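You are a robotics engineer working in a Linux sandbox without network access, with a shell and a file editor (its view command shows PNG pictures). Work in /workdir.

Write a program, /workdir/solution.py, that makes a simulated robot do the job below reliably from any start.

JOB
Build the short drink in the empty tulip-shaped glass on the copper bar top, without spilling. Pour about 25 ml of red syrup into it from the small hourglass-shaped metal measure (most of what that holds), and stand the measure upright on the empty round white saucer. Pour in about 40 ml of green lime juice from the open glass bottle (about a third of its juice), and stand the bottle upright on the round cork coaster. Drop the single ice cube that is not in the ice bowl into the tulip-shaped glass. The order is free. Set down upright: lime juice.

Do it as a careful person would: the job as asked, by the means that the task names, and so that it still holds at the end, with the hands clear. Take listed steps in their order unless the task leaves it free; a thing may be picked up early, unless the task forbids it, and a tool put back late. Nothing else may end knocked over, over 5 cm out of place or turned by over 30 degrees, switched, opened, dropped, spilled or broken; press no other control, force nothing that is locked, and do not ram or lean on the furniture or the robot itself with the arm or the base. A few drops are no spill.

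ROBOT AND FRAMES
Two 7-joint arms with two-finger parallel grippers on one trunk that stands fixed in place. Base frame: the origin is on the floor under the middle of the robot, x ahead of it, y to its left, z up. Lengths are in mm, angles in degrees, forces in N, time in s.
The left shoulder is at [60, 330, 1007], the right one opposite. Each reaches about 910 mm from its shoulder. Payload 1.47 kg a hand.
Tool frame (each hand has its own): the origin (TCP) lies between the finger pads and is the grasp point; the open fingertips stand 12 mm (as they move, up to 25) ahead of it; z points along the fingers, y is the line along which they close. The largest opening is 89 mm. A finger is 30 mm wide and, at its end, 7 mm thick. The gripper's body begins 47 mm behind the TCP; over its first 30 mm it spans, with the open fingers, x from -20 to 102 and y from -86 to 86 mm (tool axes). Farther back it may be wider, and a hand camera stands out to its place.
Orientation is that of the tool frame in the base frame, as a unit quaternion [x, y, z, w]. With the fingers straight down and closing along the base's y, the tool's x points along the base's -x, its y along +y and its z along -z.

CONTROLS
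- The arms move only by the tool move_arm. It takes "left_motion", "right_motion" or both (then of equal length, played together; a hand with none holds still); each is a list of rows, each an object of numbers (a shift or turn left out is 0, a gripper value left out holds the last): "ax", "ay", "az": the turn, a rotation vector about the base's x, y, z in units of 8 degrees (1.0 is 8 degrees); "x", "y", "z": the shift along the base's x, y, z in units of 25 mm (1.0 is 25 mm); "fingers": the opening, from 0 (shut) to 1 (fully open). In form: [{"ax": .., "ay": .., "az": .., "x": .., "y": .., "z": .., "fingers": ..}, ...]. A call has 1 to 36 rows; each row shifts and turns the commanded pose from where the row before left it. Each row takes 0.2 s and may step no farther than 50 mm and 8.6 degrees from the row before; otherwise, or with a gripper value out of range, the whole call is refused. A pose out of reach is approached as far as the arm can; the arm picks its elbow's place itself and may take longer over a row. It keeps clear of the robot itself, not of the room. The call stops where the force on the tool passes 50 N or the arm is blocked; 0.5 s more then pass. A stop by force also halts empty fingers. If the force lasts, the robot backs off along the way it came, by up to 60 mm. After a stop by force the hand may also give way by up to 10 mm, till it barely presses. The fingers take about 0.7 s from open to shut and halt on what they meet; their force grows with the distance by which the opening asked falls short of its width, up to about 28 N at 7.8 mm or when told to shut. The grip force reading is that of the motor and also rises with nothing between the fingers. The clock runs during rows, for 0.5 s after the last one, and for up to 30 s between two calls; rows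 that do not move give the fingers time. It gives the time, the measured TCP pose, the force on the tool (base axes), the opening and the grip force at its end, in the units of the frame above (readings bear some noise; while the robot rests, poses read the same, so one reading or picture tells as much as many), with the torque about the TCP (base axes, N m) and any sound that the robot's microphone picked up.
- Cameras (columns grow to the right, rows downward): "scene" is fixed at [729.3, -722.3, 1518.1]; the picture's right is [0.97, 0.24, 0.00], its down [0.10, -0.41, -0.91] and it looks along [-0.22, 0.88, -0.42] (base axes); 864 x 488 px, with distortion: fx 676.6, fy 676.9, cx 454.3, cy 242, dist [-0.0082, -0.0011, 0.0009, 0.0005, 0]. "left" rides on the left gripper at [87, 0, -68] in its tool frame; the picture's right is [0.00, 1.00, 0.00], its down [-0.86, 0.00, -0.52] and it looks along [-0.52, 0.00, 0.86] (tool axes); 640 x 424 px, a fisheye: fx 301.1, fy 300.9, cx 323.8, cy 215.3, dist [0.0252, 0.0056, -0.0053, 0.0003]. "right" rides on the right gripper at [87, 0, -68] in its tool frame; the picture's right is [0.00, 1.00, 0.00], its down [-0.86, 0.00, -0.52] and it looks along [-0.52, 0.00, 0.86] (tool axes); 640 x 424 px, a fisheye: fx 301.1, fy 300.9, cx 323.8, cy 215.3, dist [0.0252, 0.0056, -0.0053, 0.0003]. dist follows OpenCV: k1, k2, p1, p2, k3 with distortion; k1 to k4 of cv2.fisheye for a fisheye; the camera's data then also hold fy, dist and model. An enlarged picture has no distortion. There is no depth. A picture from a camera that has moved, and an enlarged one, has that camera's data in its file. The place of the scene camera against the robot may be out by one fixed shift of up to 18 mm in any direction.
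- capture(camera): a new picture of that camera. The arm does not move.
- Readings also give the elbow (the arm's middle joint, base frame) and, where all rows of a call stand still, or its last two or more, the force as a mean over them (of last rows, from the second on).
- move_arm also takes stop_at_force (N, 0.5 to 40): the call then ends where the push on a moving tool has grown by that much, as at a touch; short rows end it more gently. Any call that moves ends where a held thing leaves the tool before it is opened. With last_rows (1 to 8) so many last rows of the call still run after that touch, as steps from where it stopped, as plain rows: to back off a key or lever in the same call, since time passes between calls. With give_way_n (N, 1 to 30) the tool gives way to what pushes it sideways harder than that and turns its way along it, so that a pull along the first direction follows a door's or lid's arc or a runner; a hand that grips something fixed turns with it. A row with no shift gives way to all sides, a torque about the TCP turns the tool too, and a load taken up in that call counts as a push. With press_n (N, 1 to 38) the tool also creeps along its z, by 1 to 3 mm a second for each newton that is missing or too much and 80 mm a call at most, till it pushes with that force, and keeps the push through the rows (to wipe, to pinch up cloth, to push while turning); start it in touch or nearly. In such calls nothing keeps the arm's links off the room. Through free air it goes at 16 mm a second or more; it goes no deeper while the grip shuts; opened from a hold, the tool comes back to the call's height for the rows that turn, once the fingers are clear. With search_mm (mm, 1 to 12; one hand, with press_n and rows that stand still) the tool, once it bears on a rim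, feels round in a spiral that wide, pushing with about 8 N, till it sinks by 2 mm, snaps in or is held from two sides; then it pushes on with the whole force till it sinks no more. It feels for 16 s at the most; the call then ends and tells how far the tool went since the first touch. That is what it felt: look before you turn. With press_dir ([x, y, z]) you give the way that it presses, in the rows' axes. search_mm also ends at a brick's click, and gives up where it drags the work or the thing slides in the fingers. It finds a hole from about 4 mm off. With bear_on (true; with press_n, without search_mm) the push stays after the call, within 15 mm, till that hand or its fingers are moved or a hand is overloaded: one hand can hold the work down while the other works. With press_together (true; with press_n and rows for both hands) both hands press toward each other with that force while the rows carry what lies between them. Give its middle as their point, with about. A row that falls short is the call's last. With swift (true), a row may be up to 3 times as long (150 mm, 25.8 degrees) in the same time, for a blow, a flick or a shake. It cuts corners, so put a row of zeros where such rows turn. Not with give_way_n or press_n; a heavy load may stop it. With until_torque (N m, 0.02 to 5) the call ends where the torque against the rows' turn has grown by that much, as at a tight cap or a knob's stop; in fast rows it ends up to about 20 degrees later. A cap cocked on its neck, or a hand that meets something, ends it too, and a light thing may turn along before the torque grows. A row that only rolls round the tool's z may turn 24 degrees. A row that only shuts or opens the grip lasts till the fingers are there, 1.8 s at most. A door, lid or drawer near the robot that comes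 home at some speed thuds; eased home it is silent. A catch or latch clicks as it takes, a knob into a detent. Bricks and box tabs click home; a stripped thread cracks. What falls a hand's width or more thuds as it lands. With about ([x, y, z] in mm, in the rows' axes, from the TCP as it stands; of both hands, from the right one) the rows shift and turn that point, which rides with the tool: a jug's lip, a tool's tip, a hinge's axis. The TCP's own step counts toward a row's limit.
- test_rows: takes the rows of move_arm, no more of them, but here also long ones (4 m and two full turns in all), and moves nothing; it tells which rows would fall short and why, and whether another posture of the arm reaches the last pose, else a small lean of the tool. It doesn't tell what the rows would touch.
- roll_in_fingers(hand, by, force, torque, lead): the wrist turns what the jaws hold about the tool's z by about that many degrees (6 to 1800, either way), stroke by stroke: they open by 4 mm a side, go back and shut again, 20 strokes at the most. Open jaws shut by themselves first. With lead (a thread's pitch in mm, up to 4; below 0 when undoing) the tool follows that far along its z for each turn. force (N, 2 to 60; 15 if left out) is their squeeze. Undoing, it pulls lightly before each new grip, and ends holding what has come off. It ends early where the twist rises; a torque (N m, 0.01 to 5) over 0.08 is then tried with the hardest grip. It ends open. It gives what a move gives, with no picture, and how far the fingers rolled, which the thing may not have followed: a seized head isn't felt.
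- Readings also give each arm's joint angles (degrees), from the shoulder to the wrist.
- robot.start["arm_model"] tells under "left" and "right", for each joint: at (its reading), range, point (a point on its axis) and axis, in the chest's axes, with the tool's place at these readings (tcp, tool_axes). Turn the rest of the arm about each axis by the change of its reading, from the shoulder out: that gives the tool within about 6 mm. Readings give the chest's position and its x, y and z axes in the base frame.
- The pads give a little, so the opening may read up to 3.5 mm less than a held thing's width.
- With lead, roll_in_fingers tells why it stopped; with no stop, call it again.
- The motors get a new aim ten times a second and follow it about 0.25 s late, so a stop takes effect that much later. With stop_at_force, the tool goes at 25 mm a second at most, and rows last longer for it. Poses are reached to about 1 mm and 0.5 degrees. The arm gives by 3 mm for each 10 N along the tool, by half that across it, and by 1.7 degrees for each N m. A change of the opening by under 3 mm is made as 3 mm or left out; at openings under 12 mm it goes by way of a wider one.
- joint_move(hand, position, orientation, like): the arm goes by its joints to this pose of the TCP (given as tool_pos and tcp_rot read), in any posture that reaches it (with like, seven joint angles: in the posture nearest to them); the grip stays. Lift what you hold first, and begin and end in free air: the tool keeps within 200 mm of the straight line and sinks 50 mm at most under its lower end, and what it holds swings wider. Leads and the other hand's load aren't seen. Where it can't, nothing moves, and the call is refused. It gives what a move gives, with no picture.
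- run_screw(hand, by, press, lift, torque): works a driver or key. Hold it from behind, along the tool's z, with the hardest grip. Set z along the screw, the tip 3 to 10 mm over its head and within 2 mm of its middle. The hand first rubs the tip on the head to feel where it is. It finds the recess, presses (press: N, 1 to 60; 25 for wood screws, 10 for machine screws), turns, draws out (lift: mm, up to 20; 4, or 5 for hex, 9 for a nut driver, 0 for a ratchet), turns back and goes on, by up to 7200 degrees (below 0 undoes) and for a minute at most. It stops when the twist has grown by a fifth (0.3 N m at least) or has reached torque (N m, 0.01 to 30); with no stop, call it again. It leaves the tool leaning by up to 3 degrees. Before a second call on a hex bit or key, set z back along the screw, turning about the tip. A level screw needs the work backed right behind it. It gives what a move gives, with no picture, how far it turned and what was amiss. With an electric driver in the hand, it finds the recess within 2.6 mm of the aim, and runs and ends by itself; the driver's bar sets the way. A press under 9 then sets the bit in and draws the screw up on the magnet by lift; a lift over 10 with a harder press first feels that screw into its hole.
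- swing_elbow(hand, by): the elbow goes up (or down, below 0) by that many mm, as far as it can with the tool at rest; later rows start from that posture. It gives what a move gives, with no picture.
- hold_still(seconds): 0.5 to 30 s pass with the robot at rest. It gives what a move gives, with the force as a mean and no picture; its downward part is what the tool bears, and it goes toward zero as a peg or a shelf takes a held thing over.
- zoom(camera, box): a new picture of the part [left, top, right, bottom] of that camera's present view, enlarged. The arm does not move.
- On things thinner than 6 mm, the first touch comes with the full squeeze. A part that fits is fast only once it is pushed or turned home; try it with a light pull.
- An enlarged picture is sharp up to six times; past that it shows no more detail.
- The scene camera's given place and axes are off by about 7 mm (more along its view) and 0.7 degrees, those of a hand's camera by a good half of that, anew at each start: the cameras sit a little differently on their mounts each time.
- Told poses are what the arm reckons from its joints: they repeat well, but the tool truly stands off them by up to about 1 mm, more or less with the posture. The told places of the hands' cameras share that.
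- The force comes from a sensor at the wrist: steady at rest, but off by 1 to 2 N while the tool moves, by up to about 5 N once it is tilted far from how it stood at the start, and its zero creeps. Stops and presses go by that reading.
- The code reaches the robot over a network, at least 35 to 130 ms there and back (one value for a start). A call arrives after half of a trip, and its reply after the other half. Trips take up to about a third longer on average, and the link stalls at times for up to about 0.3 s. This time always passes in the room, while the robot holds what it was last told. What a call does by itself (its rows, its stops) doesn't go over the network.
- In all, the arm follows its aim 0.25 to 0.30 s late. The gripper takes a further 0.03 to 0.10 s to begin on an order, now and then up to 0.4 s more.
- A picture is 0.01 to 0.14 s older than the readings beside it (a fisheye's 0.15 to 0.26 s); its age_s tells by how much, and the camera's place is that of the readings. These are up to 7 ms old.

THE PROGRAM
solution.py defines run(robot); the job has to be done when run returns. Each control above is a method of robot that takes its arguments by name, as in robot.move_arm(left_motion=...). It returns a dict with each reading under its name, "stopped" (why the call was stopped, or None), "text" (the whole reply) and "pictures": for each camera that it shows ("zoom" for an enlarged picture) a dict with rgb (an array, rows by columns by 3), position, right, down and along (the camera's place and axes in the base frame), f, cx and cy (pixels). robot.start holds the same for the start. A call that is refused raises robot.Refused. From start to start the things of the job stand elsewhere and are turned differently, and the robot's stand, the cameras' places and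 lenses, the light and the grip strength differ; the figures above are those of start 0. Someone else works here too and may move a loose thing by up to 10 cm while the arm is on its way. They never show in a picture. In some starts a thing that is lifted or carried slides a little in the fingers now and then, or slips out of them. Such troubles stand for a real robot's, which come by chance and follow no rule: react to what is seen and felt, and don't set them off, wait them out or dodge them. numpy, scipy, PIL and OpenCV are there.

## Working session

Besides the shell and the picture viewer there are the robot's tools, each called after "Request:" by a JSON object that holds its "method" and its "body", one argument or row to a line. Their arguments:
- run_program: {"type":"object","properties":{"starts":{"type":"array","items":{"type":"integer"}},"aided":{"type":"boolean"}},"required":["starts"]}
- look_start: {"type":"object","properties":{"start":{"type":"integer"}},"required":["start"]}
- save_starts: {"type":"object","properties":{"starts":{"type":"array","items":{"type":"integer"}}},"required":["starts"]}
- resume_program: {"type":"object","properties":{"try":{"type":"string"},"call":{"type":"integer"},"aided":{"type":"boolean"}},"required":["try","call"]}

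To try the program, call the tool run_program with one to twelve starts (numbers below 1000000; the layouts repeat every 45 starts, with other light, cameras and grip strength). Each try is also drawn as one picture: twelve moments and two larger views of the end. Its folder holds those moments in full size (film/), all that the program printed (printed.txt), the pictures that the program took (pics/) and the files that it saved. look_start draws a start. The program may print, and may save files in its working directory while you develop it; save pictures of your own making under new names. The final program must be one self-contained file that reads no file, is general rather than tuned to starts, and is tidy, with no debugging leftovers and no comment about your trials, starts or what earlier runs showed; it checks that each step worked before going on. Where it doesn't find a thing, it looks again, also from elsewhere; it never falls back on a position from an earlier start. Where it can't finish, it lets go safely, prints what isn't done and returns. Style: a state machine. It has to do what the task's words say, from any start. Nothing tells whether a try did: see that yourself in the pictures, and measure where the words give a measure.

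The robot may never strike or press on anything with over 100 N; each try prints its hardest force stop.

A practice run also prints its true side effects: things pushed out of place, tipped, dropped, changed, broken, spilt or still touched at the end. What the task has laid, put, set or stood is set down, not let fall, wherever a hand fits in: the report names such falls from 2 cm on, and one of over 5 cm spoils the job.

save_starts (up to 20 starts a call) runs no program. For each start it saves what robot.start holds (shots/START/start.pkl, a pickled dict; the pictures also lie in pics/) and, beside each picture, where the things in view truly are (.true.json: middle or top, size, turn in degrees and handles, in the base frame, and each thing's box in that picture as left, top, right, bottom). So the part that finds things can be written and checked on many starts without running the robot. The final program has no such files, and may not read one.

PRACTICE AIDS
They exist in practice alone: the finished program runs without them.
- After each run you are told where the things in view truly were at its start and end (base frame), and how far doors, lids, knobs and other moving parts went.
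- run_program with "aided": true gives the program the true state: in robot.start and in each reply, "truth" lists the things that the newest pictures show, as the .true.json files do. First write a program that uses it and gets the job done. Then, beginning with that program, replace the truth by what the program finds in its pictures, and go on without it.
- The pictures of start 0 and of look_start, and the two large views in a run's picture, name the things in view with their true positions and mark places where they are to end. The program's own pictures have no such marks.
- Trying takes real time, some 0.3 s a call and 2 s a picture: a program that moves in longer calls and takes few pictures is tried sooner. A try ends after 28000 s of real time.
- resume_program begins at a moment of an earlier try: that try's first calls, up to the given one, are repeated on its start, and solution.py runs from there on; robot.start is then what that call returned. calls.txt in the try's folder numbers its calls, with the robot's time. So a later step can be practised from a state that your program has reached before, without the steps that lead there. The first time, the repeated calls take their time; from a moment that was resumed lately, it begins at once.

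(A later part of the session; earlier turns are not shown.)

```bash
cd /workdir; cat parts/d_plan.py
```

```text
# ---------------------------------------------------------------- planning

LIP_GAP = 9.0           # room kept between the rim of the glass and what is above it
HOVER = 25.0            # height over the support at which carrying starts and ends
MOVE_COST, POUR_COST = 8.0, 2.0
SHARES = np.linspace(0, 1, 9)[:, None, None]


class Batch(dict):
    """Candidate plans: equally long arrays by name, with the posture "q" and the "cost" so far."""

    def __len__(self):
        return len(self["cost"])

    @classmethod
    def join(cls, batches):
        batches = [batch for batch in batches if len(batch)]
        if not batches:
            return cls(cost=np.zeros(0))
        return cls({name: np.concatenate([batch[name] for batch in batches]) for name in batches[0]})

    def take(self, index):
        return Batch({name: values[index] for name, values in self.items()})

    def best(self, count=1):
        return self.take(np.argsort(self["cost"])[:count])

    def draw(self, count, rng):
        """So many candidates drawn from these, the cheap ones more often."""
        weights = np.exp((self["cost"].min() - self["cost"]) / 1.5)
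        return self.take(rng.choice(len(self), count, p=weights / weights.sum()))


def pose_path(keys, counts):
    """Tool paths through key poses (place, orientation), with so many steps from each to the next."""
    places, rots = [], []
    for (p0, r0), (p1, r1), count in zip(keys, keys[1:], counts):
        s = np.linspace(0, 1, count + 1)[1:, None]
        places.append(p0[:, None] + s * (p1 - p0)[:, None])
        rots.append(turn(s * turn_between(r0, r1)[:, None]) @ r0[:, None])
    return np.concatenate(places, 1), np.concatenate(rots, 1)


def upright_pose(plans, foot, yaw):
    """The tool pose that has the held vessel upright with its foot there."""
    rot = tool_axes(yaw, plans["pitch"])
    return foot - apply(rot, plans["foot"]), rot


def held_points(plans, name, spacing=30.0):
    """Points on the held thing, and as far under it as it may sink, in the tool frame."""
    skin = SHAPES[name].skin(spacing, 8)
    return plans["foot"][:, None] + np.r_[skin, skin[:9] - TASKS[name].sag * UP] @ tool_axes(0.0, plans["pitch"])


def carry_keys(plans, name):
    """Key poses of a carry: the start, over the start, half way, over the end, the end."""
    feet, yaws = np.moveaxis(plans[name + "_feet"], 1, 0), plans[name + "_yaws"].T
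    return [upright_pose(plans, foot, yaw) for foot, yaw in zip(feet, yaws)]


def pour_poses(plans, vessel, glass, tilts):
    """Tool poses that tip the vessel about its lip, which stays as low over the glass as it can."""
    shape = SHAPES[vessel]
    upright = tool_axes(plans["pour_yaw"], plans["pitch"])
    toward = heading(plans["pour_yaw"] + plans["pour_side"])
    lip = plans["foot"] + apply(np.swapaxes(upright, 1, 2), shape.height * UP + shape.rim * toward)
    (hand, radii), skin = hand_balls(plans["width"]), held_points(plans, vessel, 14.0)
    points = np.concatenate([hand, skin], 1) - lip[:, None]
    radii = np.r_[radii, np.zeros(skin.shape[1])] + LIP_GAP
    grid = np.arange(0.0, 106.0, 7.0)

    def tipped(angles):
        return turn(np.asarray(angles)[:, None] * np.cross(UP, toward)[:, None]) @ upright[:, None]

    def short(angles):
        return np.interp(angles, *np.transpose(POURS[vessel].lip_path))[:, None] * toward[:, None]

    spots = points[:, None] @ np.swapaxes(tipped(grid), 2, 3) - short(grid)[:, :, None]
    beside = np.maximum(np.hypot(spots[..., 0], spots[..., 1]) - SHAPES["glass"].rim, 0)
    over = np.where(beside < radii, np.sqrt(np.maximum(radii ** 2 - beside ** 2, 0)) - spots[..., 2], 0).max(-1)
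    over = np.maximum(over, -spots[..., hand.shape[1]:, 2].min(-1) - 30.0)
    over = np.maximum.accumulate(over[:, ::-1], 1)[:, ::-1]
    weights = np.array([np.interp(tilts, grid, row) for row in np.eye(len(grid))])
    lips = glass + SHAPES["glass"].height * UP - short(tilts) + (over @ weights)[..., None] * UP
    rots = tipped(tilts)
    return lips - apply(rots, lip[:, None]), rots


class Planner:
    """Tries many ways to do a step with one arm and keeps those that get through."""

    def __init__(self, arm, room, effort=1.0, hint=None):
        self.arm, self.rng, self.room, self.effort, self.hint = arm, arm.rng, room, effort, hint

    def count(self, usual):
        return int(usual * self.effort)

    def choose(self, plans, name, drawn, scatter=0.0):
        """Records drawn choices; a third of the candidates stay near the choice of an earlier plan."""
        if self.hint is not None and name in self.hint:
            near = len(drawn) // 3
            noise = self.rng.normal(0, 1, drawn[:near].shape).T * np.linspace(0, 1, near)
            drawn[:near] = self.hint[name][0] + noise.T * scatter
        plans[name] = drawn
        return drawn

    def postures(self, plans, place, rot, room, q=None):
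        """Gives each candidate a free posture for its tool pose, near q if given; drops those without one."""
        near = np.linalg.norm(place - 247.0 * rot[:, :, 2] - self.arm.shoulder, axis=1) < 730.0
        plans = plans.take(near)
        if not len(plans):
            return plans
        seeds = None if q is None else np.tile(q, (len(plans), 1))
        plans["q"], found = self.arm.solve(place[near], rot[near], seeds)
        plans = plans.take(found)
        return plans.take(room.spare(self.arm, plans["q"], plans["opening"]) > 0)

    def trace(self, q, places, rots, opening, room, load):
        """The postures at the ends of tool paths, and the cost of each path: infinite if it is barred."""
        alive, q = np.arange(len(q)), q.copy()
        spare, strain = np.full(len(q), np.inf), np.zeros(len(q))
        for i in range(0, places.shape[1], 3):
            if not len(alive):
                break
            postures, effort = self.arm.follow(q[alive], places[alive, i:i + 3], rots[alive, i:i + 3])
            free = room.spare(self.arm, postures, opening[alive, None], None if load is None else load[alive, None])
            q[alive], strain[alive] = postures[:, -1], np.maximum(strain[alive], effort)
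            spare[alive] = np.minimum(spare[alive], free.min(1))
            alive = alive[(spare[alive] > 0) & (strain[alive] < 1)]
        cost = np.full(len(q), np.inf)
        cost[alive] = 3.0 * np.exp(-spare[alive] / 10.0) + 2.0 * strain[alive] ** 2
        return q, cost

    def along(self, plans, places, rots, opening, room, load=None, keep=None):
        """Moves the candidates along their tool paths; drops those that do not get through.

        With `keep`, so many of the best are tried again with the elbow a little off to either side.
        """
        q, cost = self.trace(plans["q"], places, rots, opening, room, load)
        kept = np.argsort(plans["cost"] + cost)[:np.isfinite(cost).sum()][:keep]
        if keep and len(kept):
            for by in (-3.0, 3.0):
                twin, again = self.trace(self.arm.swung(plans["q"][kept], by), places[kept], rots[kept], opening[kept],
                                         room, None if load is None else load[kept])
                drift = np.linalg.norm(twin - q[kept], axis=1)
                cost[kept] += np.where(np.isfinite(again), 3.0 * np.clip(drift - 0.1, 0, 0.6), 2.5)
        return Batch(plans, q=q, cost=plans["cost"] + cost).take(kept)

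    def hand_gaps(self, plans, name, opening, yaw, way):
        """The least room that the hand leaves a thing, whose foot is at the origin, along straight ways."""
        place, rot = upright_pose(plans, np.zeros(3), yaw)
        hand, radii = hand_balls(opening)
        spots = place[:, None] + hand @ np.swapaxes(rot, 1, 2) + way[..., None, :]
        return (SHAPES[name].distance(np.zeros(3), spots, hollow=name == "glass") - radii).min((0, 2)) - 3.0

    def hand_fits(self, place, rot, opening, room):
        """Which of these tool poses leave the hand room and are not plainly out of reach."""
        hand, radii = hand_balls(opening)
        fits = (room.distance(place[:, None] + hand @ np.swapaxes(rot, 1, 2)) - radii).min(1) > 4.0
        return fits & (np.linalg.norm(place - 247.0 * rot[:, :, 2] - self.arm.shoulder, axis=1) < 724.0)

    def grasps(self, name, for_task):
        """Ways to take hold of a thing and to lift it."""
        return Batch.join([self.grasps_with(name, grip) for grip in TASKS[name].grips if grip.suits or not for_task])

    def grasps_with(self, name, grip):
        count, foot, room = self.count(8000), self.room.things[name], self.room.without(name)
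        lowest, pitch, ahead, opening, slope = (self.rng.uniform(*span, count) for span in
                                                (grip.lowest, grip.pitch, grip.ahead, grip.opening, (0, 90)))
        up = tool_axes(0.0, pitch)[:, 2]
        height = lowest + np.minimum(15.0 / (up[:, 0] + 1e-6), (fingertip(grip.width) - ahead) / (1e-6 - up[:, 2]))
        yaw = bearing(foot - self.arm.shoulder) + self.rng.uniform(-1, 1, count) * (105.0 + 0.8 * pitch)
        if name == "cube":
            yaw = self.room.cube_yaw + 90.0 * np.round((yaw - self.room.cube_yaw) / 90.0)
            slope = np.maximum(slope, 50.0)
        plans = Batch(cost=(ahead - grip.ahead[0]) / 12.0 + grip.cost, pitch=pitch, opening=opening,
                      width=np.full(count, grip.width), foot=ahead[:, None] * UP - height[:, None] * up, grasp_yaw=yaw,
                      way_in=-(70.0 + 0.3 * slope)[:, None] * heading(yaw, slope))
        gap = self.hand_gaps(plans, name, opening, yaw, SHARES * plans["way_in"])
        plans["cost"] += 1.5 * np.exp(-gap / 3.0)
        plans = plans.take((gap > 0) & self.hand_fits(*upright_pose(plans, foot, yaw), opening, room))
        if not len(plans):
            return plans
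        plans = plans.draw(min(self.count(2000), 10 * len(plans)), self.rng)
        plans = self.postures(plans, *upright_pose(plans, foot, plans["grasp_yaw"]), room)
        if not len(plans):
            return plans
        plans["grasp_q"] = plans["q"]
        place, rot = upright_pose(plans, foot, plans["grasp_yaw"])
        path = pose_path([(place, rot), (place + plans["way_in"], rot)], [6])
        plans = self.along(plans, *path, plans["opening"], room, keep=600)
        plans["ready_q"], plans["q"] = plans["q"], plans["grasp_q"]
        plans["cost"] += self.arm.cramp(plans["ready_q"])
        return self.lifts(plans.take(self.arm.cramp(plans["ready_q"]) < 2.0), name)

    def approaches(self, plans, name, q):
        """Checks a planned grasp, and the lift after it, from the posture that the arm really has."""
        place, rot = upright_pose(plans, self.room.things[name], plans["grasp_yaw"])
        path = pose_path([(place + plans["way_in"], rot), (place, rot)], [6])
        plans = Batch(plans, q=np.tile(q, (len(plans), 1)), cost=np.zeros(len(plans)))
        return self.lifts(self.along(plans, *path, plans["opening"], self.room.without(name)), name)

    def lifts(self, plans, name):
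        plans["at"], plans["yaw"] = np.tile(self.room.things[name] + HOVER * UP, (len(plans), 1)), plans["grasp_yaw"]
        place, rot = upright_pose(plans, plans["at"], plans["yaw"])
        return self.along(plans, place[:, None], rot[:, None], plans["width"], self.room.without(name))

    def carry(self, plans, step, name, end, end_yaw):
        """Adds a way to carry the thing upright: up, across and down to the foot place `end`."""
        count, start, start_yaw = len(plans), plans["at"], plans["yaw"]
        level = self.choose(plans, step + "_level", self.rng.choice([0.0, 135.0, 195.0, 230.0], count), 15.0)
        pulls = self.rng.choice([0.0, 0.0, 0.0, 30.0, 70.0, 140.0], (count, 2))
        pulls = self.choose(plans, step + "_pulls", pulls, 10.0)
        veers = self.choose(plans, step + "_veers", self.rng.normal(0, 25, (count, 2)), 8.0)
        ends = np.stack([start, end], 1)
        vias = ends + pulls[..., None] * heading(bearing(self.arm.shoulder - ends) + veers)
        vias[..., 2] = np.maximum(level + TABLE, ends[..., 2].max(1))[:, None]
        plans[step + "_feet"] = np.stack([start, vias[:, 0], vias.mean(1), vias[:, 1], end], 1)
        plans[step + "_yaws"] = start_yaw[:, None] + (end_yaw - start_yaw)[:, None] * [0.0, 0.0, 0.5, 1.0, 1.0]
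        plans["at"], plans["yaw"] = end, end_yaw
        plans["cost"] += np.abs(pulls).sum(1) / 500.0 + np.abs(end_yaw - start_yaw) / 200.0 + level / 1000.0
        return self.along(plans, *pose_path(carry_keys(plans, step), [6, 9, 9, 6]), plans["width"],
                          self.room.without(name), held_points(plans, name), keep=100)

    def pours(self, plans, name):
        """Adds ways to bring the held vessel to the glass, tip it and right it again."""
        if not len(plans):
            return plans
        count, glass = self.count(900), self.room.things["glass"]
        plans = plans.draw(count, self.rng)
        yaw = self.choose(plans, "pour_yaw", bearing(glass - self.arm.shoulder) + self.rng.uniform(-80, 80, count), 8.0)
        plans["pour_yaw"] = plans["yaw"] + wrap(yaw - plans["yaw"])
        sides = POURS[name].sides
        plans["cost"] += [sides[side] for side in self.choose(plans, "pour_side", self.rng.choice(list(sides), count))]
        place, rot = pour_poses(plans, name, glass, [0.0, POURS[name].most_tilt])
        plans["pour_at"] = place[:, 0] + apply(rot[:, 0], plans["foot"])
        plans = plans.take(self.hand_fits(place[:, 1], rot[:, 1], plans["width"], self.room.without(name, "glass")))
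        if not len(plans):
            return plans
        return self.tips(self.carry(plans, "pour", name, plans["pour_at"], plans["pour_yaw"]), name)

    def tips(self, plans, name):
        if not len(plans):
            return plans
        plans["pour_q"] = plans["q"]
        path = pour_poses(plans, name, self.room.things["glass"], np.linspace(0, POURS[name].most_tilt, 13)[1:])
        room = self.room.without(name, "glass")
        plans = self.along(plans, *path, plans["width"], room, held_points(plans, name), keep=100)
        plans["q"] = plans["pour_q"]
        return plans

    def set_downs(self, plans, name, spot=None):
        """Adds ways to carry the thing to its stand, or else to a spot, and to draw the hand back there."""
        if not len(plans):
            return plans
        count, task = self.count(1500), TASKS[name]
        plans = plans.draw(count, self.rng)
        middle = self.room.things[task.stand] if spot is None else spot
        outward = bearing(middle - self.arm.shoulder)
        swing = self.rng.uniform(-1, 1, count) * self.rng.choice([12.0, 40.0, 110.0], count)
        yaw = plans["yaw"] + wrap(self.choose(plans, "stand_yaw", outward + swing, 6.0) - plans["yaw"])
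        slope = np.clip(self.choose(plans, "out_slope", self.rng.uniform(0, 90, count), 8.0), 0, 90)
        short = self.choose(plans, "short", self.rng.choice([0.0, task.stand_slack], count)) * (spot is None)
        height = self.rng.uniform(*task.stand_heights, count) * (spot is None)
        plans["stand_yaw"], plans["stand_at"] = yaw, middle - short[:, None] * heading(outward) + height[:, None] * UP
        if name == "cube" and spot is None:
            plans["way_out"], plans["release"] = np.tile(60.0 * UP, (count, 1)), plans["width"] + 8.0
            way = height[:, None] * UP + SHARES * plans["way_out"]
            gap = self.hand_gaps(plans, task.stand, plans["release"], yaw, way)
            plans["cost"] += (height - task.stand_heights[0]) / 8.0
        else:
            plans["way_out"], plans["release"] = -(70.0 + 0.3 * slope)[:, None] * heading(yaw, slope), plans["opening"]
            gap = self.hand_gaps(plans, name, plans["release"], yaw, SHARES * plans["way_out"])
        plans["cost"] += short / 5.0 + 1.5 * np.exp(-gap / 3.0)
        room = self.room.without(name, task.stand) if spot is None else self.room.without(name)
        fits = self.hand_fits(*upright_pose(plans, plans["stand_at"], yaw), plans["release"], room)
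        plans = plans.take((gap > 0) & fits)
        if not len(plans):
            return plans
        over = plans["stand_at"].copy()
        top = middle[2] + SHAPES[task.stand].height * (spot is None)
        over[:, 2] = np.maximum(over[:, 2] + HOVER, top + max(task.sag + 6.0, 16.0))
        plans = self.carry(plans, "stand", name, over, plans["stand_yaw"])
        if not len(plans):
            return plans
        place, rot = upright_pose(plans, plans["stand_at"], plans["stand_yaw"])
        path = pose_path([(place + HOVER * UP, rot), (place, rot), (place + plans["way_out"], rot)], [2, 4])
        return self.along(plans, *path, plans["release"], room, keep=40)


def parking_spots(room, count):
    """Free spots on the bar top, well apart, where a thing can be stood for a while."""
    places = np.array(list(room.things.values()))
    low, high = places.min(0), places.max(0)
    grid = on_table(np.stack(np.meshgrid(np.arange(low[0], min(high[0], 790.0), 10.0),
                                         np.arange(low[1] - 40.0, high[1] + 40.0, 10.0)), -1).reshape(-1, 2))
    fixed = room.without(*TASKS)
    free = np.min([fixed.distance(grid + height * UP) for height in (4.0, 18.0, 80.0)], 0)
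    merit = np.minimum(fixed.distance(grid + 70.0 * UP), 105.0) - np.abs(grid[:, 0] - 560.0) / 10.0
    merit[free < 55.0] = -np.inf
    spots = []
    while len(spots) < count and np.isfinite(merit.max()):
        spots.append(grid[np.argmax(merit)])
        merit[np.linalg.norm(grid - spots[-1], axis=1) < 90.0] = -np.inf
    return spots


@dataclass
class Move:
    """One hold of a thing: taken up, perhaps poured from, and let go at its stand or at a spot."""
    name: str
    pours: bool
    spot: np.ndarray = None
    hand: str = None
    plan: Batch = None


def plan_moves(arms, room, parked, to_pour, to_stand, effort=1.0, budget=120):
    """The cheapest series of moves that does what is left (lazy best-first search); None if there is none.

    The pours keep their order and the cube comes last: only the red of the syrup shows the level well.
    """
    spots, known, order = parking_spots(room, 6), {}, itertools.count()

    def work_out(move, places):
        options = []
        for hand in HANDS:
            planner = Planner(arms[hand], replace(room, things=places, other=parked[OTHER[hand]]), effort)
            key = (hand, move.name, move.pours, *(tuple(foot) for foot in places.values()))
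            if key not in known:
                known[key] = planner.grasps(move.name, move.pours)
                known[key] = planner.pours(known[key], move.name) if move.pours else known[key]
            plans = planner.set_downs(known[key], move.name, move.spot)
            if len(plans):
                options.append((plans["cost"].min(), hand, plans.best()))
        cost, move.hand, move.plan = min(options, default=(None, None, None))
        return cost

    def estimate(paid, pours, stands):
        return paid + 1.5 * (MOVE_COST * len(stands) + POUR_COST * len(pours))

    for name in to_stand:
        alone = room.without(*(other for other in TASKS if other != name))
        if not any(len(Planner(arms[hand], alone, effort).grasps(name, False)) for hand in HANDS):
            return None
    queue = [(0.0, next(order), 0.0, [], room.things, list(to_pour), set(to_stand))]
    while queue and len(known) < budget:
        _, _, paid, moves, places, pours, stands = heapq.heappop(queue)
        if moves and moves[-1].plan is None:
            move = moves[-1]
            cost = work_out(move, places)
            if cost is not None:
                places = {**places, move.name: move.plan["stand_at"][0]}
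                pours = pours[move.pours:]
                stands = stands - {move.name} if move.spot is None else stands
                paid += cost + MOVE_COST - 4.0
                heapq.heappush(queue, (estimate(paid, pours, stands), next(order), paid, moves, places, pours, stands))
            continue
        if not stands:
            return moves
        for name in (name for name in TASKS if name in stands):
            held = sum(move.name == name for move in moves)
            others = [foot for other, foot in places.items() if other != name]
            free = [spot for spot in spots if held < 2 and np.linalg.norm(spot - others, axis=1).min() > 110.0]
            due, waits = name in pours[:1], name in pours[1:] or (name == "cube" and pours)
            options = [] if waits else [(0.0, Move(name, due))]
            for rank, spot in enumerate(free):
                options += [(MOVE_COST + rank + (not pour), Move(name, pour, spot)) for pour in {False, due}]
            for extra, move in options:
                heapq.heappush(queue, (estimate(paid, pours, stands) + extra, next(order), paid,
                                       moves + [move], places, pours, stands))
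    return None
```

```bash
cd /workdir; cat parts/f_view.py parts/g_survey.py
```

```text
# ---------------------------------------------------------------- pictures

GRAIN = 1.2                             # pixels to a mm, at the most, at which outlines are sought
CUBE_SHARE = 0.12                       # of the top of the drink that a floating cube covers at least
MENISCUS = 1.2                          # the drink stands this much higher at the wall of the glass


class View:
    """A picture with the place and lens of its camera, and the parts of it that the robot hides."""

    def __init__(self, picture, camera, balls):
        self.camera, self.rgb = camera, picture["rgb"]
        self.told = np.array(picture["position"]), np.array([picture[axis] for axis in ("right", "down", "along")])
        self.position, self.axes = self.told
        self.focal = np.array([picture["f"], picture.get("fy", picture["f"])])
        self.centre = np.array([picture["cx"], picture["cy"]])
        self.fisheye = picture.get("model") == "fisheye"
        self.dist = np.array(picture.get("dist", np.zeros(5)), float)
        self.balls = balls

    @property
    def logs(self):
        return cv2.LUT(self.rgb, np.log(np.arange(12.0, 268.0, dtype=np.float32)))

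    def mount(self, error):
        """Corrects the told pose by a turn (degrees) and a shift, both in the camera's own axes."""
        position, axes = self.told
        self.position, self.axes = position + error[3:] @ axes, turn(error[:3]).T @ axes
        return self

    def project(self, points):
        local = (points - self.position) @ self.axes.T
        off = np.maximum(np.hypot(local[..., 0], local[..., 1]), 1e-9)
        if self.fisheye:
            angle = np.minimum(np.arctan2(off, local[..., 2]), 1.5)
            reach = angle * np.polyval(np.r_[self.dist[3::-1], 1.0], angle * angle)
        else:
            slope = np.minimum(off / np.maximum(local[..., 2], 1e-9), 2.0)
            reach = slope * np.polyval(np.r_[self.dist[1::-1], 1.0], slope * slope)
        return local[..., :2] * (reach / off)[..., None] * self.focal + self.centre

    def rays(self, pixels):
        """Directions of pixels in the camera's own axes."""
        flat = (pixels - self.centre) / self.focal
        angle = reach = np.maximum(np.linalg.norm(flat, axis=-1, keepdims=True), 1e-9)
        for _ in range(5 * self.fisheye):
            angle = reach / np.polyval(np.r_[self.dist[3::-1], 1.0], angle * angle)
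        angle = angle if self.fisheye else np.arctan(reach)
        return np.concatenate([flat * np.sin(angle) / reach, np.cos(angle)], -1)

    def on_plane(self, rays, height=0.0):
        rays = rays @ self.axes
        return self.position + rays * (TABLE + height - self.position[2]) / rays[..., 2:]

    @cached_property
    def clear(self):
        """1 where the picture shows the room, 0 where one of the balls or the edge of the lens hides it."""
        (rows, columns), balls = self.rgb.shape[:2], self.balls
        rays = self.rays(np.stack(np.meshgrid(np.arange(0.5, columns, 2), np.arange(0.5, rows, 2)), -1))
        local = (balls[:, :3] - self.position) @ self.axes.T
        away = np.linalg.norm(local, axis=1)
        outside = away > balls[:, 3] + 5.0
        limits = np.sqrt(1 - (balls[outside, 3] / away[outside]) ** 2)
        clear = (rays @ unit(local[outside]).T < limits).all(-1) & (rays[..., 2] > np.cos(np.radians(58.0)))
        if self.camera in HANDS:
            clear &= rays[..., 1] < 0.6 * rays[..., 2]      # the body of the gripper
        return cv2.resize(clear.astype(np.uint8), (columns, rows))

    def shows(self, points):
        return self.sample(self.clear, points) > 0

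    def sample(self, image, points):
        """Values of an image of this view at points in the room; 0 outside of it."""
        pixels = self.project(points).astype(np.float32)
        return cv2.remap(image, pixels.reshape(len(pixels), -1, 2), None, cv2.INTER_LINEAR).reshape(
            points.shape[:-1] + image.shape[2:])


def blur(image, sigma):
    return cv2.GaussianBlur(image, (0, 0), sigma)


def edge_field(logs):
    """Edges as vectors at twice the angle of their normal, nearly 1 long where they stand out."""
    logs = blur(logs, 0.6)
    across, along = cv2.Sobel(logs, -1, 0, 1, scale=0.125), cv2.Sobel(logs, -1, 1, 0, scale=0.125)
    parts = across ** 2 - along ** 2, 2 * across * along, across ** 2 + along ** 2
    tensor = blur(np.stack([part.mean(-1) for part in parts], -1), 0.8)
    return tensor[..., :2] / (tensor[..., 2] + 0.7 * blur(tensor[..., 2], 3.5) + 0.016 ** 2)[..., None]


def plane_grid(low, high, cell):
    """Points on the bar top; x grows with the row and y with the column."""
    return on_table(np.stack(np.meshgrid(*(np.arange(a, b, cell) for a, b in zip(low, high)), indexing="ij"), -1))


def mount_errors(views):
    """How each hand camera sits off its told pose, from the pattern of the bar top seen from many places."""
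    cell, half, reach = 1.5, 16, 10
    grid = plane_grid((TABLE_FRONT, -650.0), (1050.0, 650.0), cell)
    margin = half + reach
    rows, columns = np.mgrid[margin:grid.shape[0] - margin:20, margin:grid.shape[1] - margin:20].reshape(2, -1)
    errors, sizes = np.zeros((2, 6)), np.array([0.4, 0.4, 0.4, 4.0, 4.0, 4.0])
    for _ in range(2):
        patterns, merits, sightings = [], [], []
        for view in views:
            view.mount(errors[HANDS.index(view.camera)])
            grey = view.sample(view.logs.mean(-1), grid)
            pattern = blur(grey, 1.0) - blur(grey, 4.0)
            patterns.append(pattern / np.sqrt(blur(pattern ** 2, 5.0) + 1e-5))
            whole = ndimage.minimum_filter(view.shows(grid) & (np.abs(pattern) < 0.12), 2 * half + 1)
            merits.append(whole[rows, columns] * unit(view.position - grid[rows, columns])[:, 2])
        for row, column, merit in zip(rows, columns, np.transpose(merits)):
            first, *others = np.argsort(-merit)[:max((merit > 0.55).sum(), 1)]
            patch = patterns[first][row - half:row + half + 1, column - half:column + half + 1]
            for other in others:
                window = patterns[other][row - margin:row + margin + 1, column - margin:column + margin + 1]
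                match, shift = peak(cv2.matchTemplate(window, patch, cv2.TM_CCOEFF_NORMED))
                if match > 0.55:
                    spot = grid[row, column]
                    sightings += [(first, spot), (other, spot + np.r_[cell * (shift - reach), 0.0])]
        if len(sightings) < 60:
            raise Trouble("the bar top shows too little pattern")
        index, spots = (np.array(part) for part in zip(*sightings))
        rays = {i: (spots[index == i] - view.position) @ view.axes.T for i, view in enumerate(views)}

        def misfit(x):
            for i, view in enumerate(views):
                spots[index == i] = view.mount(x.reshape(2, 6)[HANDS.index(view.camera)]).on_plane(rays[i])
            return np.r_[(spots[::2] - spots[1::2])[:, :2].ravel(), (x.reshape(2, 6) / sizes).ravel()]

        for scale in (3.0, 0.7):
            fit = optimize.least_squares(misfit, errors.ravel(), loss="cauchy", f_scale=scale)
            errors = fit.x.reshape(2, 6)
    return dict(zip(HANDS, errors))


def peak(scores):
    """The highest score and its place, to a fraction of a cell."""
    index = np.array(np.unravel_index(np.argmax(scores), scores.shape))
    top, place = scores[tuple(index)], index.astype(float)
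    for axis, step in enumerate(np.eye(scores.ndim, dtype=int)):
        if 0 < index[axis] < scores.shape[axis] - 1:
            before, after = scores[tuple(index - step)], scores[tuple(index + step)]
            place[axis] += (after - before) / (4 * top - 2 * before - 2 * after + 1e-9)
    return float(top), place


def outline_match(view, name, feet, rots):
    """How well a picture shows the lines of a thing in each of these nearby poses, and what share is in sight."""
    foot, rot = feet[len(feet) // 2], rots[len(rots) // 2]
    points, directions = SHAPES[name].lines((view.position - foot) @ rot)
    spots = foot + points @ rot.T
    run = view.project(spots + 0.1 * directions @ rot.T) - view.project(spots)
    twice = 2 * np.arctan2(-run[:, 1], run[:, 0])
    shrink = min(1.0, GRAIN * np.linalg.norm(spots.mean(0) - view.position) / view.focal[0])
    edges = cv2.resize(edge_field(cv2.resize(view.logs, None, fx=shrink, fy=shrink, interpolation=cv2.INTER_AREA)),
                       view.clear.shape[::-1])
    seen = view.shows(spots[None])[0]
    if not seen.any():
        return np.zeros(len(feet)), 0.0
    found = view.sample(edges, feet[:, None] + points[seen] @ np.swapaxes(rots, 1, 2))
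    return (found[..., 0] * np.cos(twice[seen]) + found[..., 1] * np.sin(twice[seen])).mean(1), seen.mean()


def fit_pose(views, name, pose_of, spans):
    """The parameters, within these (reach, step) spans, of the pose that the pictures show best, and its match."""
    axes = [step * np.arange(-round(reach / step), round(reach / step) + 1) for reach, step in spans]
    grid = np.stack(np.meshgrid(*axes, indexing="ij"), -1)
    matches, shares = zip(*(outline_match(view, name, *pose_of(grid.reshape(-1, len(spans)))) for view in views))
    match, index = peak((np.dot(shares, matches) / max(sum(shares), 0.3)).reshape(grid.shape[:-1]))
    return grid.reshape(-1, len(spans))[0] + index * [step for _, step in spans], match


def fit_standing(views, name, foot, yaw=0.0, reach=9.0, yaw_reach=12.0):
    """The foot and the turn of a thing that stands near this place, and how well the pictures show it there."""
    def pose_of(x):
        return foot + x * [1.0, 1.0, 0.0], turn((yaw + x[:, 2:]) * UP)

    x, match = fit_pose(views, name, pose_of, [(reach, 1.0), (reach, 1.0), (yaw_reach * (name == "cube"), 3.0)])
    return foot + x * [1.0, 1.0, 0.0], yaw + x[2], match


def confirm(view, name, foot, yaw=0.0, slack=8.0):
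    """The foot and the turn of a thing as the picture shows it; Trouble if it is not in line with this place."""
    fitted, yaw, match = fit_standing([view], name, foot, yaw, reach=18.0, yaw_reach=18.0)
    if match < 0.16 or np.linalg.norm(np.cross(fitted - foot, unit(foot - view.position))) > slack:
        raise Trouble(f"the {name} is not seen where it was")
    return fitted, yaw


def fit_sunk(view, name, foot):
    """How far a vessel that is held upright hangs under this place of its foot; 0 unless the picture shows it."""
    middle, aside = 15.0, np.cross(UP, heading(bearing(foot - view.position)))

    def pose_of(x):
        return foot - (middle + x[:, :1]) * UP + x[:, 1:] * aside, np.tile(np.eye(3), (len(x), 1, 1))

    x, match = fit_pose([view], name, pose_of, [(24.0, 1.5), (6.0, 1.5)])
    return middle + x[0] if match > 0.2 else 0.0


class Gauge:
    """Reads the level of the drink off the far wall of the glass, in pictures that are all taken from one place."""

    HEIGHTS = np.arange(8.0, 56.0, 0.1)
    DEPTH = np.array([1.0, -3.0, 1.0])      # weights of log colours: the drink is redder and darker than the copper

    def __init__(self, view, glass, level):
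        """Starts from a picture with the drink at about this level."""
        shape, heights = SHAPES["glass"], self.HEIGHTS[:, None, None]
        arc = heading(bearing(glass - view.position) + np.linspace(-60.0, 60.0, 61))
        self.glass, self.wall = glass, glass + heights * UP + shape.bore_at(np.maximum(heights, 17.0)) * arc
        rays = view.position - self.wall
        at_rim = np.linalg.norm((self.wall - glass + rays * (shape.height - heights) / rays[..., 2:])[..., :2], axis=-1)
        self.in_sight = (at_rim < shape.rim - 2.0) | (at_rim > shape.rim + 12.0)     # not hidden by the near rim
        self.first = self.colours(view)
        depth = self.first @ self.DEPTH
        self.start = self.level = level and self.edge(depth, level + MENISCUS, 3.0) - MENISCUS
        under, over = depth[np.searchsorted(self.HEIGHTS, self.level + MENISCUS + np.array([-2.5, 2.5]))]
        if level and np.percentile(under - over, 40) < 0.2:
            raise Trouble("the level of the drink is not in sight")

    def colours(self, view):
        return view.sample(blur(view.logs, 1.2), self.wall)

    def edge(self, values, near, reach):
        """The height, near this one, at which values on the wall fall most steeply."""
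        slopes = np.maximum(ndimage.gaussian_filter1d(values, 5.0, axis=0, order=1), -0.06)
        rise = (slopes * self.in_sight).sum(1)
        return self.HEIGHTS[np.argmin(np.where(np.abs(self.HEIGHTS - near) < reach, rise, np.inf))]

    def poured(self, view):
        """How much has been poured in since the first picture, from the top of the band that has changed in colour."""
        confirm(view, "glass", self.glass)
        change = self.colours(view) - self.first
        change -= np.median(change[-100:][self.in_sight[-100:]], 0)     # the camera sets its exposure anew
        change = np.maximum(np.abs(change).max(-1), np.abs(change @ self.DEPTH) / 2.0)
        votes = (np.minimum(change / 0.1 - 1, 1) * self.in_sight).mean(1) * (self.HEIGHTS > self.level + MENISCUS)
        if np.cumsum(votes).max() > 3.0:
            self.level = max(self.edge(change, self.HEIGHTS[np.argmax(np.cumsum(votes))], 1.5) - MENISCUS, self.level)
        return SHAPES["glass"].volume_at(self.level) - SHAPES["glass"].volume_at(self.start)


def drink_top(view, glass, level):
    """The log colours of the top of the drink."""
    radii = 24.0 * np.sqrt(np.linspace(0, 1, 12))[:, None, None]
    points = glass + level * UP + radii * heading(np.arange(0, 360, 10.0))
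    return view.sample(blur(view.logs, 1.0), points).reshape(-1, 3)


def cube_share(top):
    """How much of the top of the drink is pale, as it is where an ice cube floats."""
    return np.mean(top[:, 1] > np.percentile(top[:, 1], 20) + 0.5)
# ---------------------------------------------------------------- what stands on the bar top

COPPER, WHITE, CORK, LIME = (0.0, 0.0, 0.0), (-0.33, -0.35, 0.36), (-0.15, -0.05, 0.25), (-0.22, -0.02, -0.06)


@dataclass(frozen=True)
class Look:
    """How a thing is known from above. Tints are log(red/green), log(green/blue) and half the log brightness."""
    ring: tuple         # height and radius of its plainest rim
    tints: tuple        # (height, radius, tint against the bar top) of circles on or round it
    least: float        # score from which it counts as found


LOOKS = {
    "coaster": Look((6, 50), ((6, 35, CORK),), 0.3),
    "saucer": Look((20, 74.5), ((12, 55, WHITE),), 0.35),
    "glass": Look((110, 34), ((105, 20, COPPER),), 0.19),
    "measure": Look((88, 21.5), (), 0.24),
    "bottle": Look((169, 24), ((169, 14, COPPER), (14, 18, LIME)), 0.17),
    "cube": Look((25, 14), ((22, 7, WHITE), (0, 34, COPPER)), 0.15),
}


class Sweep:
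    """Lays the edges of many views on level planes; they add up only at the height where they truly are."""

    CELL, LOW, SHAPE = 2.0, np.array([280.0, -780.0]), (400, 790)
    HEIGHTS = np.arange(0.0, 270.0, 4.0)
    FULL = np.float32(500)      # layers are kept as whole numbers, of which this one stands for 1
    MARGIN = 1.12               # on the height of the clutter

    def __init__(self, views):
        middle = plane_grid((450.0, -500.0), (900.0, 500.0), 10.0)
        self.copper = {hand: np.median(np.concatenate([view.sample(view.logs, middle)[view.shows(middle)]
                                                       for view in views if view.camera == hand]), 0) for hand in HANDS}
        self.views, self.layers, self.corners = views, [], []
        for view in views:
            grid = plane_grid(view.position[:2] - 680.0, view.position[:2] + 680.0, self.CELL)
            clear = ndimage.minimum_filter(view.shows(grid), 4)
            left, top, width, height = cv2.boundingRect(clear.astype(np.uint8))
            grid, clear = (part[top:top + height + 1, left:left + width + 1] for part in (grid, clear))
            green = (view.sample(blur(view.logs, 1.0), grid) - self.copper[view.camera]) @ [-0.5, 1.0, -0.5] > 0.3
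            layer = np.dstack([edge_field(view.sample(view.logs, grid)), clear, ndimage.maximum_filter(green, 3)])
            self.layers.append(np.round(layer * clear[..., None] * self.FULL).astype(np.int16))
            self.corners.append(grid[0, 0, :2].copy())

    def _mapping(self, i, height):
        eye = self.views[i].position
        scale = (eye[2] - TABLE) / (eye[2] - TABLE - height)
        offset = (eye[:2] + (self.LOW - eye[:2]) * scale - self.corners[i]) / self.CELL
        return np.array([[scale, 0.0, offset[1]], [0.0, scale, offset[0]]])

    def _laid(self, layer, i, height):
        flags = cv2.INTER_LINEAR | cv2.WARP_INVERSE_MAP
        return cv2.warpAffine(layer, self._mapping(i, height), self.SHAPE[::-1], flags=flags)

    def total(self, height):
        """The sum of the edges on this plane, how many views show each spot, and how many show it green."""
        total = sum(self._laid(layer, i, height) for i, layer in enumerate(self.layers)) / self.FULL
        return total[..., :2], total[..., 2], total[..., 3]

    def rings(self, height, radius):
        """How clearly a level ring of this size shows round each spot."""
        edges, count, _ = self.total(height)
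        reach = int(radius / self.CELL) + 4
        x, y = np.mgrid[-reach:reach + 1, -reach:reach + 1] * self.CELL
        band, twice = np.exp(-((np.hypot(x, y) - radius) / 2.0) ** 2), 2 * np.arctan2(y, x)
        return sum(cv2.filter2D(edges[..., i] / (count + 2.0), -1, band * wave(twice) / band.sum())
                   for i, wave in enumerate((np.cos, np.sin)))

    def tint(self, points):
        """The usual tint that the steeper views show at these points."""
        logs = []
        for view in self.views:
            usable = view.shows(points[None])[0] & (unit(view.position - points)[:, 2] > 0.6)
            logs.append(view.sample(view.logs, points[None])[0][usable] - self.copper[view.camera])
        logs = np.concatenate(logs) @ np.array([[1, -1, 0], [0, 1, -1], [1 / 6, 1 / 6, 1 / 6]]).T
        return np.median(logs, 0) if len(logs) else np.full(3, np.inf)

    def find(self, name, stands=(), last=None):
        """The foot and the turn of a thing on the bar top or on one of these stands; None if it is not seen.

        Where the thing was last, its outline is enough to know it by.
        """
        look, best = LOOKS[name], (LOOKS[name].least, None)
        for base in (0.0, STAND_HEIGHT)[:1 + bool(stands)]:
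            rings = self.rings(look.ring[0] + base, look.ring[1])
            for _ in range(5):
                clarity, index = peak(rings)
                cv2.circle(rings, (int(index[1]), int(index[0])), 15, 0.0, -1)
                foot = on_table(self.LOW + index * self.CELL, base)
                top = foot + look.ring[0] * UP
                views = [view for view in self.views if view.shows(np.array([[foot, top]])).all()]
                if not views or any(np.linalg.norm(foot - stand) < 35.0 for stand in stands) != (base > 0):
                    continue
                views.sort(key=lambda view: np.linalg.norm(view.position - top))
                fitted, yaw, match = fit_standing(views[:6], name, foot, reach=4.0, yaw_reach=45.0)
                amiss = sum(np.sum((self.tint(foot + z * UP + r * heading(np.arange(0, 360, 20.0))) - tint) ** 2)
                            for z, r, tint in look.tints)
                stayed = last is not None and np.linalg.norm(foot - last) < 10.0
                score = (clarity + match) / 2 * (1.0 if stayed else np.exp(-amiss / 0.45 ** 2))
                if score > best[0]:
                    best = score, ((foot + fitted) / 2, yaw)
        return best[1]

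    def cube_in(self, glass, level):
        """Whether an ice cube shows on the drink in most of the steeper views; the rim can look like one in a few."""
        top = glass + level * UP
        shares = [cube_share(drink_top(view, glass, level)) for view in self.views
                  if view.shows(top[None, None]).all() and unit(view.position - top)[2] > 0.6]
        return bool(shares) and np.percentile(shares, 25) > CUBE_SHARE

    def clutter(self, things):
        """The height of all but these things, on the grid of the room; what no view shows counts as tall."""
        solid = self.agreement()
        front = np.argmax(np.median(solid[0, :130, 190:-190], 1)) + 6       # the near edge of the bar top
        solid = solid > 0.8 * self.FULL
        for height, plane in zip(self.HEIGHTS, solid):      # leaves have few clear edges, but their colour tells
            _, count, green = self.total(height * self.MARGIN)
            plane |= green > np.maximum(0.7 * count, 2.5)
        solid[self.HEIGHTS < 14.0] = solid[:, :front] = False
        level, row, column = np.nonzero(solid)
        points = on_table(self.LOW + np.c_[row, column] * self.CELL, self.HEIGHTS[level])
        solid[solid] = np.all([SHAPES[name].distance(foot, points) > 12.0 for name, foot in things.items()], 0)
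        clusters = ndimage.label(ndimage.maximum_filter(solid, (3, 4, 4)))[0][solid]
        solid[solid] = np.bincount(clusters)[clusters] >= 60
        tops = np.zeros(self.SHAPE, np.float32)
        for level, height in enumerate(self.HEIGHTS):
            rims = cv2.morphologyEx(solid[level:].any(0).astype(np.uint8), cv2.MORPH_CLOSE, np.ones((9, 9)))
            for rim in cv2.findContours(rims, cv2.RETR_EXTERNAL, cv2.CHAIN_APPROX_SIMPLE)[0]:
                one_thing = cv2.minEnclosingCircle(rim)[1] * self.CELL < 65.0
                cv2.fillPoly(tops, [cv2.convexHull(rim) if one_thing else rim], height * self.MARGIN)
        tops[front:][self.total(16.0)[1][front:] < 2] = TALLEST
        rows, columns = (np.round((axis - low) / self.CELL).astype(int) for axis, low in zip(Room.GRID, self.LOW))
        cells = np.ix_(rows.clip(0, self.SHAPE[0] - 1), columns.clip(0, self.SHAPE[1] - 1))
        return np.minimum(cv2.dilate(tops, np.ones((2, 2)))[cells], TALLEST)

    def agreement(self):
        """For each height, how well the views agree on edges; each edge counts only where it fits best."""
        strengths, rivals = np.empty((len(self.HEIGHTS), *self.SHAPE), np.int16), []
        for height, strength in zip(self.HEIGHTS, strengths):
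            edges, count, _ = self.total(height)
            strength[:] = self.FULL * np.hypot(edges[..., 0], edges[..., 1]) / np.sqrt(count + 2.0)
        for i, layer in enumerate(self.layers):
            rivals.append(np.zeros(layer.shape[:2], np.int16))
            for height, strength in zip(self.HEIGHTS, strengths):
                in_view = cv2.warpAffine(strength, self._mapping(i, height), layer.shape[1::-1])
                np.maximum(rivals[i], in_view, out=rivals[i])
        for height, strength in zip(self.HEIGHTS, strengths):
            total = np.zeros((*self.SHAPE, 4), np.float32)
            for i, (layer, rival) in enumerate(zip(self.layers, rivals)):
                laid = self._laid(layer, i, height)
                laid[strength <= np.float32(0.85) * self._laid(rival, i, height), :2] = 0
                total += laid
            strength[:] = np.hypot(total[..., 0], total[..., 1]) / np.sqrt(total[..., 2] / self.FULL + 2.0)
        return strengths
```

```bash
cd /workdir; cat parts/h_scout.py; cat dev/verify.py; cat /tmp/ed.py
```

```text
# ---------------------------------------------------------------- looking about

def hidden_share(eyes, targets, room, balls):
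    """For each eye, the share of the targets that the things in the room or these balls hide from it."""
    rays, offsets = unit(eyes[:, None] - targets), balls[:, :3] - targets[:, None]
    ahead = np.maximum(np.einsum("eti,tbi->etb", rays, offsets), 0)
    by_balls = (offsets ** 2).sum(-1) - ahead ** 2 < (balls[:, 3] + 6.0) ** 2
    by_things = room.distance(targets[:, None] + np.arange(15.0, 450.0, 12.0)[:, None] * rays[:, :, None]) < 7.0
    return (by_balls.any(-1) | by_things.any(-1)).mean(1)


class Scout:
    """Takes the hand cameras about, high over the bar top, and takes their pictures."""

    # Where the camera surveys the bar top from, and where it rests: x, y on the hand's own side, z, and its pitch.
    EYES = ((340, 530, 1420, 88), (345, 290, 1420, 88), (310, 70, 1370, 72), (450, 170, 1370, 78),
            (600, 60, 1370, 84), (740, 160, 1370, 90), (590, 280, 1370, 84), (730, 400, 1370, 90),
            (610, 520, 1370, 84), (460, 380, 1370, 80), (440, 620, 1370, 80))
    REST = (500, 660, 1480)

    def __init__(self, rig):
        self.rig, self.errors, self.rests = rig, {}, {}
        heights = np.outer(Room.GRID[0] > TABLE_FRONT, np.full(len(Room.GRID[1]), TALLEST))
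        self.sky = Room(Room.field_of(heights), {})     # what is free whatever stands on the bar top

    def view(self, hand, picture):
        balls = np.concatenate([self.rig.balls(side) for side in HANDS])
        return View(picture, hand, balls).mount(self.errors.get(hand, np.zeros(6)))

    def capture(self, hand):
        self.rig.wait(0.5)      # pictures are older than the readings, so the arm has to be at rest
        return self.view(hand, self.rig.call("capture", camera=hand)["pictures"][hand])

    def close_up(self, hand, point, reach):
        """An enlarged picture of what lies within reach of a point."""
        lens, (place, rot) = self.rig.robot.start["pictures"][hand], self.rig.pose(hand)
        local = CAMERA_AXES @ ((point - place) @ rot - CAMERA_AT)
        middle = lens["f"] * np.arccos(unit(local)[2]) * unit(local[:2]) + [lens["cx"], lens["cy"]]
        half = lens["f"] * reach / np.linalg.norm(local)
        box = np.clip(np.r_[middle - half, middle + half], 0, np.tile(lens["rgb"].shape[1::-1], 2))
        return self.view(hand, self.rig.call("zoom", camera=hand, box=box.tolist())["pictures"]["zoom"])

    def aim(self, hand, eye, yaw, pitch, scatter=1.0):
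        """Takes the camera to about this place and direction; tells whether it got there."""
        rig, room = self.rig, replace(self.sky, other=self.rig.outline(OTHER[hand]))
        off = rig.rng.normal(0, 1, (300, 6)) * rig.rng.uniform(0, 1, (300, 1))
        eye = eye + rig.rng.normal(0, 30.0 * (scatter - 1), 3) * [1, 1, 0]
        plans = camera_postures(rig.arms[hand], room, rig.joints(hand), eye + off[:, :3] * [25, 25, 15],
                                yaw + off[:, 3] * 20, pitch + off[:, 4] * 6, off[:, 5] * 8, 0.3 * (off ** 2).sum(1))
        return self.take_first(hand, plans, room)

    def take_first(self, hand, plans, room):
        """Takes the arm to the first of these postures that has a way to it; tells whether one had."""
        for i in range(min(len(plans), 3)):
            try:
                self.rig.travel(hand, plans["q"][i], room)
                return True
            except NoWay:
                continue
        return False

    def survey(self, scatter):
        """Pictures of the whole bar top, from places that scatter so much; both hands end at rest."""
        sides = {"left": np.array([1.0, 1.0, 1.0]), "right": np.array([1.0, -1.0, 1.0])}
        inmost_last = sorted(HANDS, key=lambda hand: -(self.rig.pose(hand)[0] * sides[hand])[1])
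        views = [self.capture(hand) for hand in HANDS]
        for hands, eyes in ((inmost_last, self.EYES[:1]), (HANDS, self.EYES[1:])):
            for hand in hands:
                for *eye, pitch in eyes:
                    eye = sides[hand] * eye
                    if self.aim(hand, eye, 0.6 * bearing(eye - self.rig.arms[hand].shoulder), pitch, scatter):
                        views.append(self.capture(hand))
                if len(eyes) > 1:
                    self.aim(hand, sides[hand] * self.REST, 35.0 * sides[hand][1], 65.0)
                    views.append(self.capture(hand))
                    self.rests[hand] = self.rig.joints(hand)
        self.errors = self.errors or mount_errors(views)
        return [view.mount(self.errors[view.camera]) for view in views]

    def rest(self, hand, room):
        if hand in self.rests:
            self.rig.travel(hand, self.rests[hand], room)

    def watch(self, hand, targets, room, balls, outlines):
        """Takes the camera to where neither the room nor these balls hide the targets.

        The arm stays clear of these outlines of the other one, the first of which is how that stands now.
        The view is kept flat, as from higher up the rim of the glass would cover the level of the drink.
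        """
        rig, count = self.rig, 1200
        yaw, pitch, away = (rig.rng.uniform(*span, count) for span in ((-150, 150), (24, 44), (400, 850)))
        eyes = targets.mean(0) - away[:, None] * heading(yaw, pitch)
        cost = away / 150.0 + np.maximum(pitch - 35.0, 0) / 3.0 + 25.0 * hidden_share(eyes, targets, room, balls)
        off = rig.rng.uniform(-1, 1, (3, count))
        well_clear = replace(self.sky, other=outlines + [0, 0, 0, 25.0])
        plans = camera_postures(rig.arms[hand], well_clear, rig.joints(hand), eyes,
                                yaw + 22.0 * off[0], pitch + 8.0 + 12.0 * off[1], 10.0 * off[2], cost)
        if not self.take_first(hand, plans, replace(self.sky, other=outlines[0])):
            raise Trouble(f"the {hand} hand finds no place to watch from")
        rig.wait(1.0)
# usage: verify.py RUNNO [start:x,y ...]  -> levels measured from the try's own enlarged pictures, and a montage
import sys,json
args=sys.argv[1:]
exec(open('/workdir/dev/env.py').read())
from lay import truth
moved={int(a.split(':')[0]):[float(v) for v in a.split(':')[1].split(',')] for a in args[1:] if ':' in a}
only=[int(a) for a in args[1:] if ':' not in a]
def load(f):
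    p=json.load(open(f)); p['rgb']=cv2.imread(f[:-4]+'png')[...,::-1].copy(); return View(p,'zoom',np.array([[0,0,-5000.,1]]))
def crop(v,foot,text):
    im=v.rgb[...,::-1].copy(); G=SHAPES['glass']
    arc=heading(bearing(foot-v.position)+np.array([-12.,12.]))
    for z in (15,20,25,30,35,40):
        a,b=v.project(foot+z*UP+G.bore_at(max(z,17))*arc).astype(int); cv2.line(im,tuple(a),tuple(b),(255,255,0) if z%10 else (0,255,0),1)
    c=v.project(foot+32*UP); h=v.focal[0]*46/np.linalg.norm(foot-v.position)
    im=cv2.warpAffine(im,np.array([[1,0,h-c[0]],[0,1,h-c[1]]]),(int(2*h),int(2*h))); im=cv2.resize(im,(210,210),interpolation=cv2.INTER_AREA)
    cv2.putText(im,text,(3,14),0,0.45,(255,255,255),1); return im
rows=[]
for d in sorted(glob.glob(f'/workdir/runs/{args[0]}_*'),key=lambda d:int(d.split('start')[1])):
    s=int(d.split('start')[1])
    if only and s not in only: continue
    g=on_table(moved.get(s,[t for t in truth(s%45) if t['name']=='tulip glass'][0]['centre'][:2]))
    groups=[]
    for f in sorted(glob.glob(d+'/pics/*zoom.json')):
        v=load(f)
        if groups and np.linalg.norm(groups[-1][-1].position-v.position)<1: groups[-1].append(v)
        else: groups.append([v])
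    level=0.; out=[]; ims=[]; G=SHAPES['glass']
    for grp in groups:
        if len(grp)<3: continue
        foot,_,m=fit_standing([grp[0]],'glass',g,reach=18.)
        if m<0.16: continue
        sag=abs(grp[1].focal[0]/grp[0].focal[0]-1)>0.15
        if level and not sag:
            ims.append(crop(grp[-1],foot,f'{s} cube')); continue
        grp=grp[2:] if sag else grp[1:]
        try:
            gauge=Gauge(grp[0],foot,level); ml=[gauge.poured(v) for v in grp[1:]]
        except Trouble as e: out.append(str(e)); continue
        if not ml: continue
        level=gauge.level; out.append(('juice' if sag else 'syrup')+' %.1f->%.1f mm: '%(gauge.start,level)+' '.join('%.0f'%x for x in ml))
        ims.append(crop(grp[-1],foot,f'{s} %.0f ml, {level+MENISCUS:.1f}'%ml[-1]))
    print(s,' | '.join(out),'| total %.0f'%G.volume_at(level),flush=True)
    rows+=(ims+[np.zeros((210,210,3),np.uint8)]*3)[:3] if len(ims)<=3 else [ims[0],*ims[-2:]]
rows+=[np.zeros((210,210,3),np.uint8)]*(-len(rows)%6)
cv2.imwrite('/workdir/view/a.png',np.vstack([np.hstack(rows[i:i+6]) for i in range(0,len(rows),6)]))
def sub(f, a, b, n=1):
    p='/workdir/parts/'+f if '/' not in f else f
    s=open(p).read(); assert s.count(a)>=1, (f, a[:60]); assert n==0 or s.count(a)==n, (f, a[:60], s.count(a)); open(p,'w').write(s.replace(a,b))
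def between(f, a, b, new):
    p='/workdir/parts/'+f if '/' not in f else f
    s=open(p).read(); i=s.index(a); j=len(s) if b is None else s.index(b,i); open(p,'w').write(s[:i]+new+s[j:])
```

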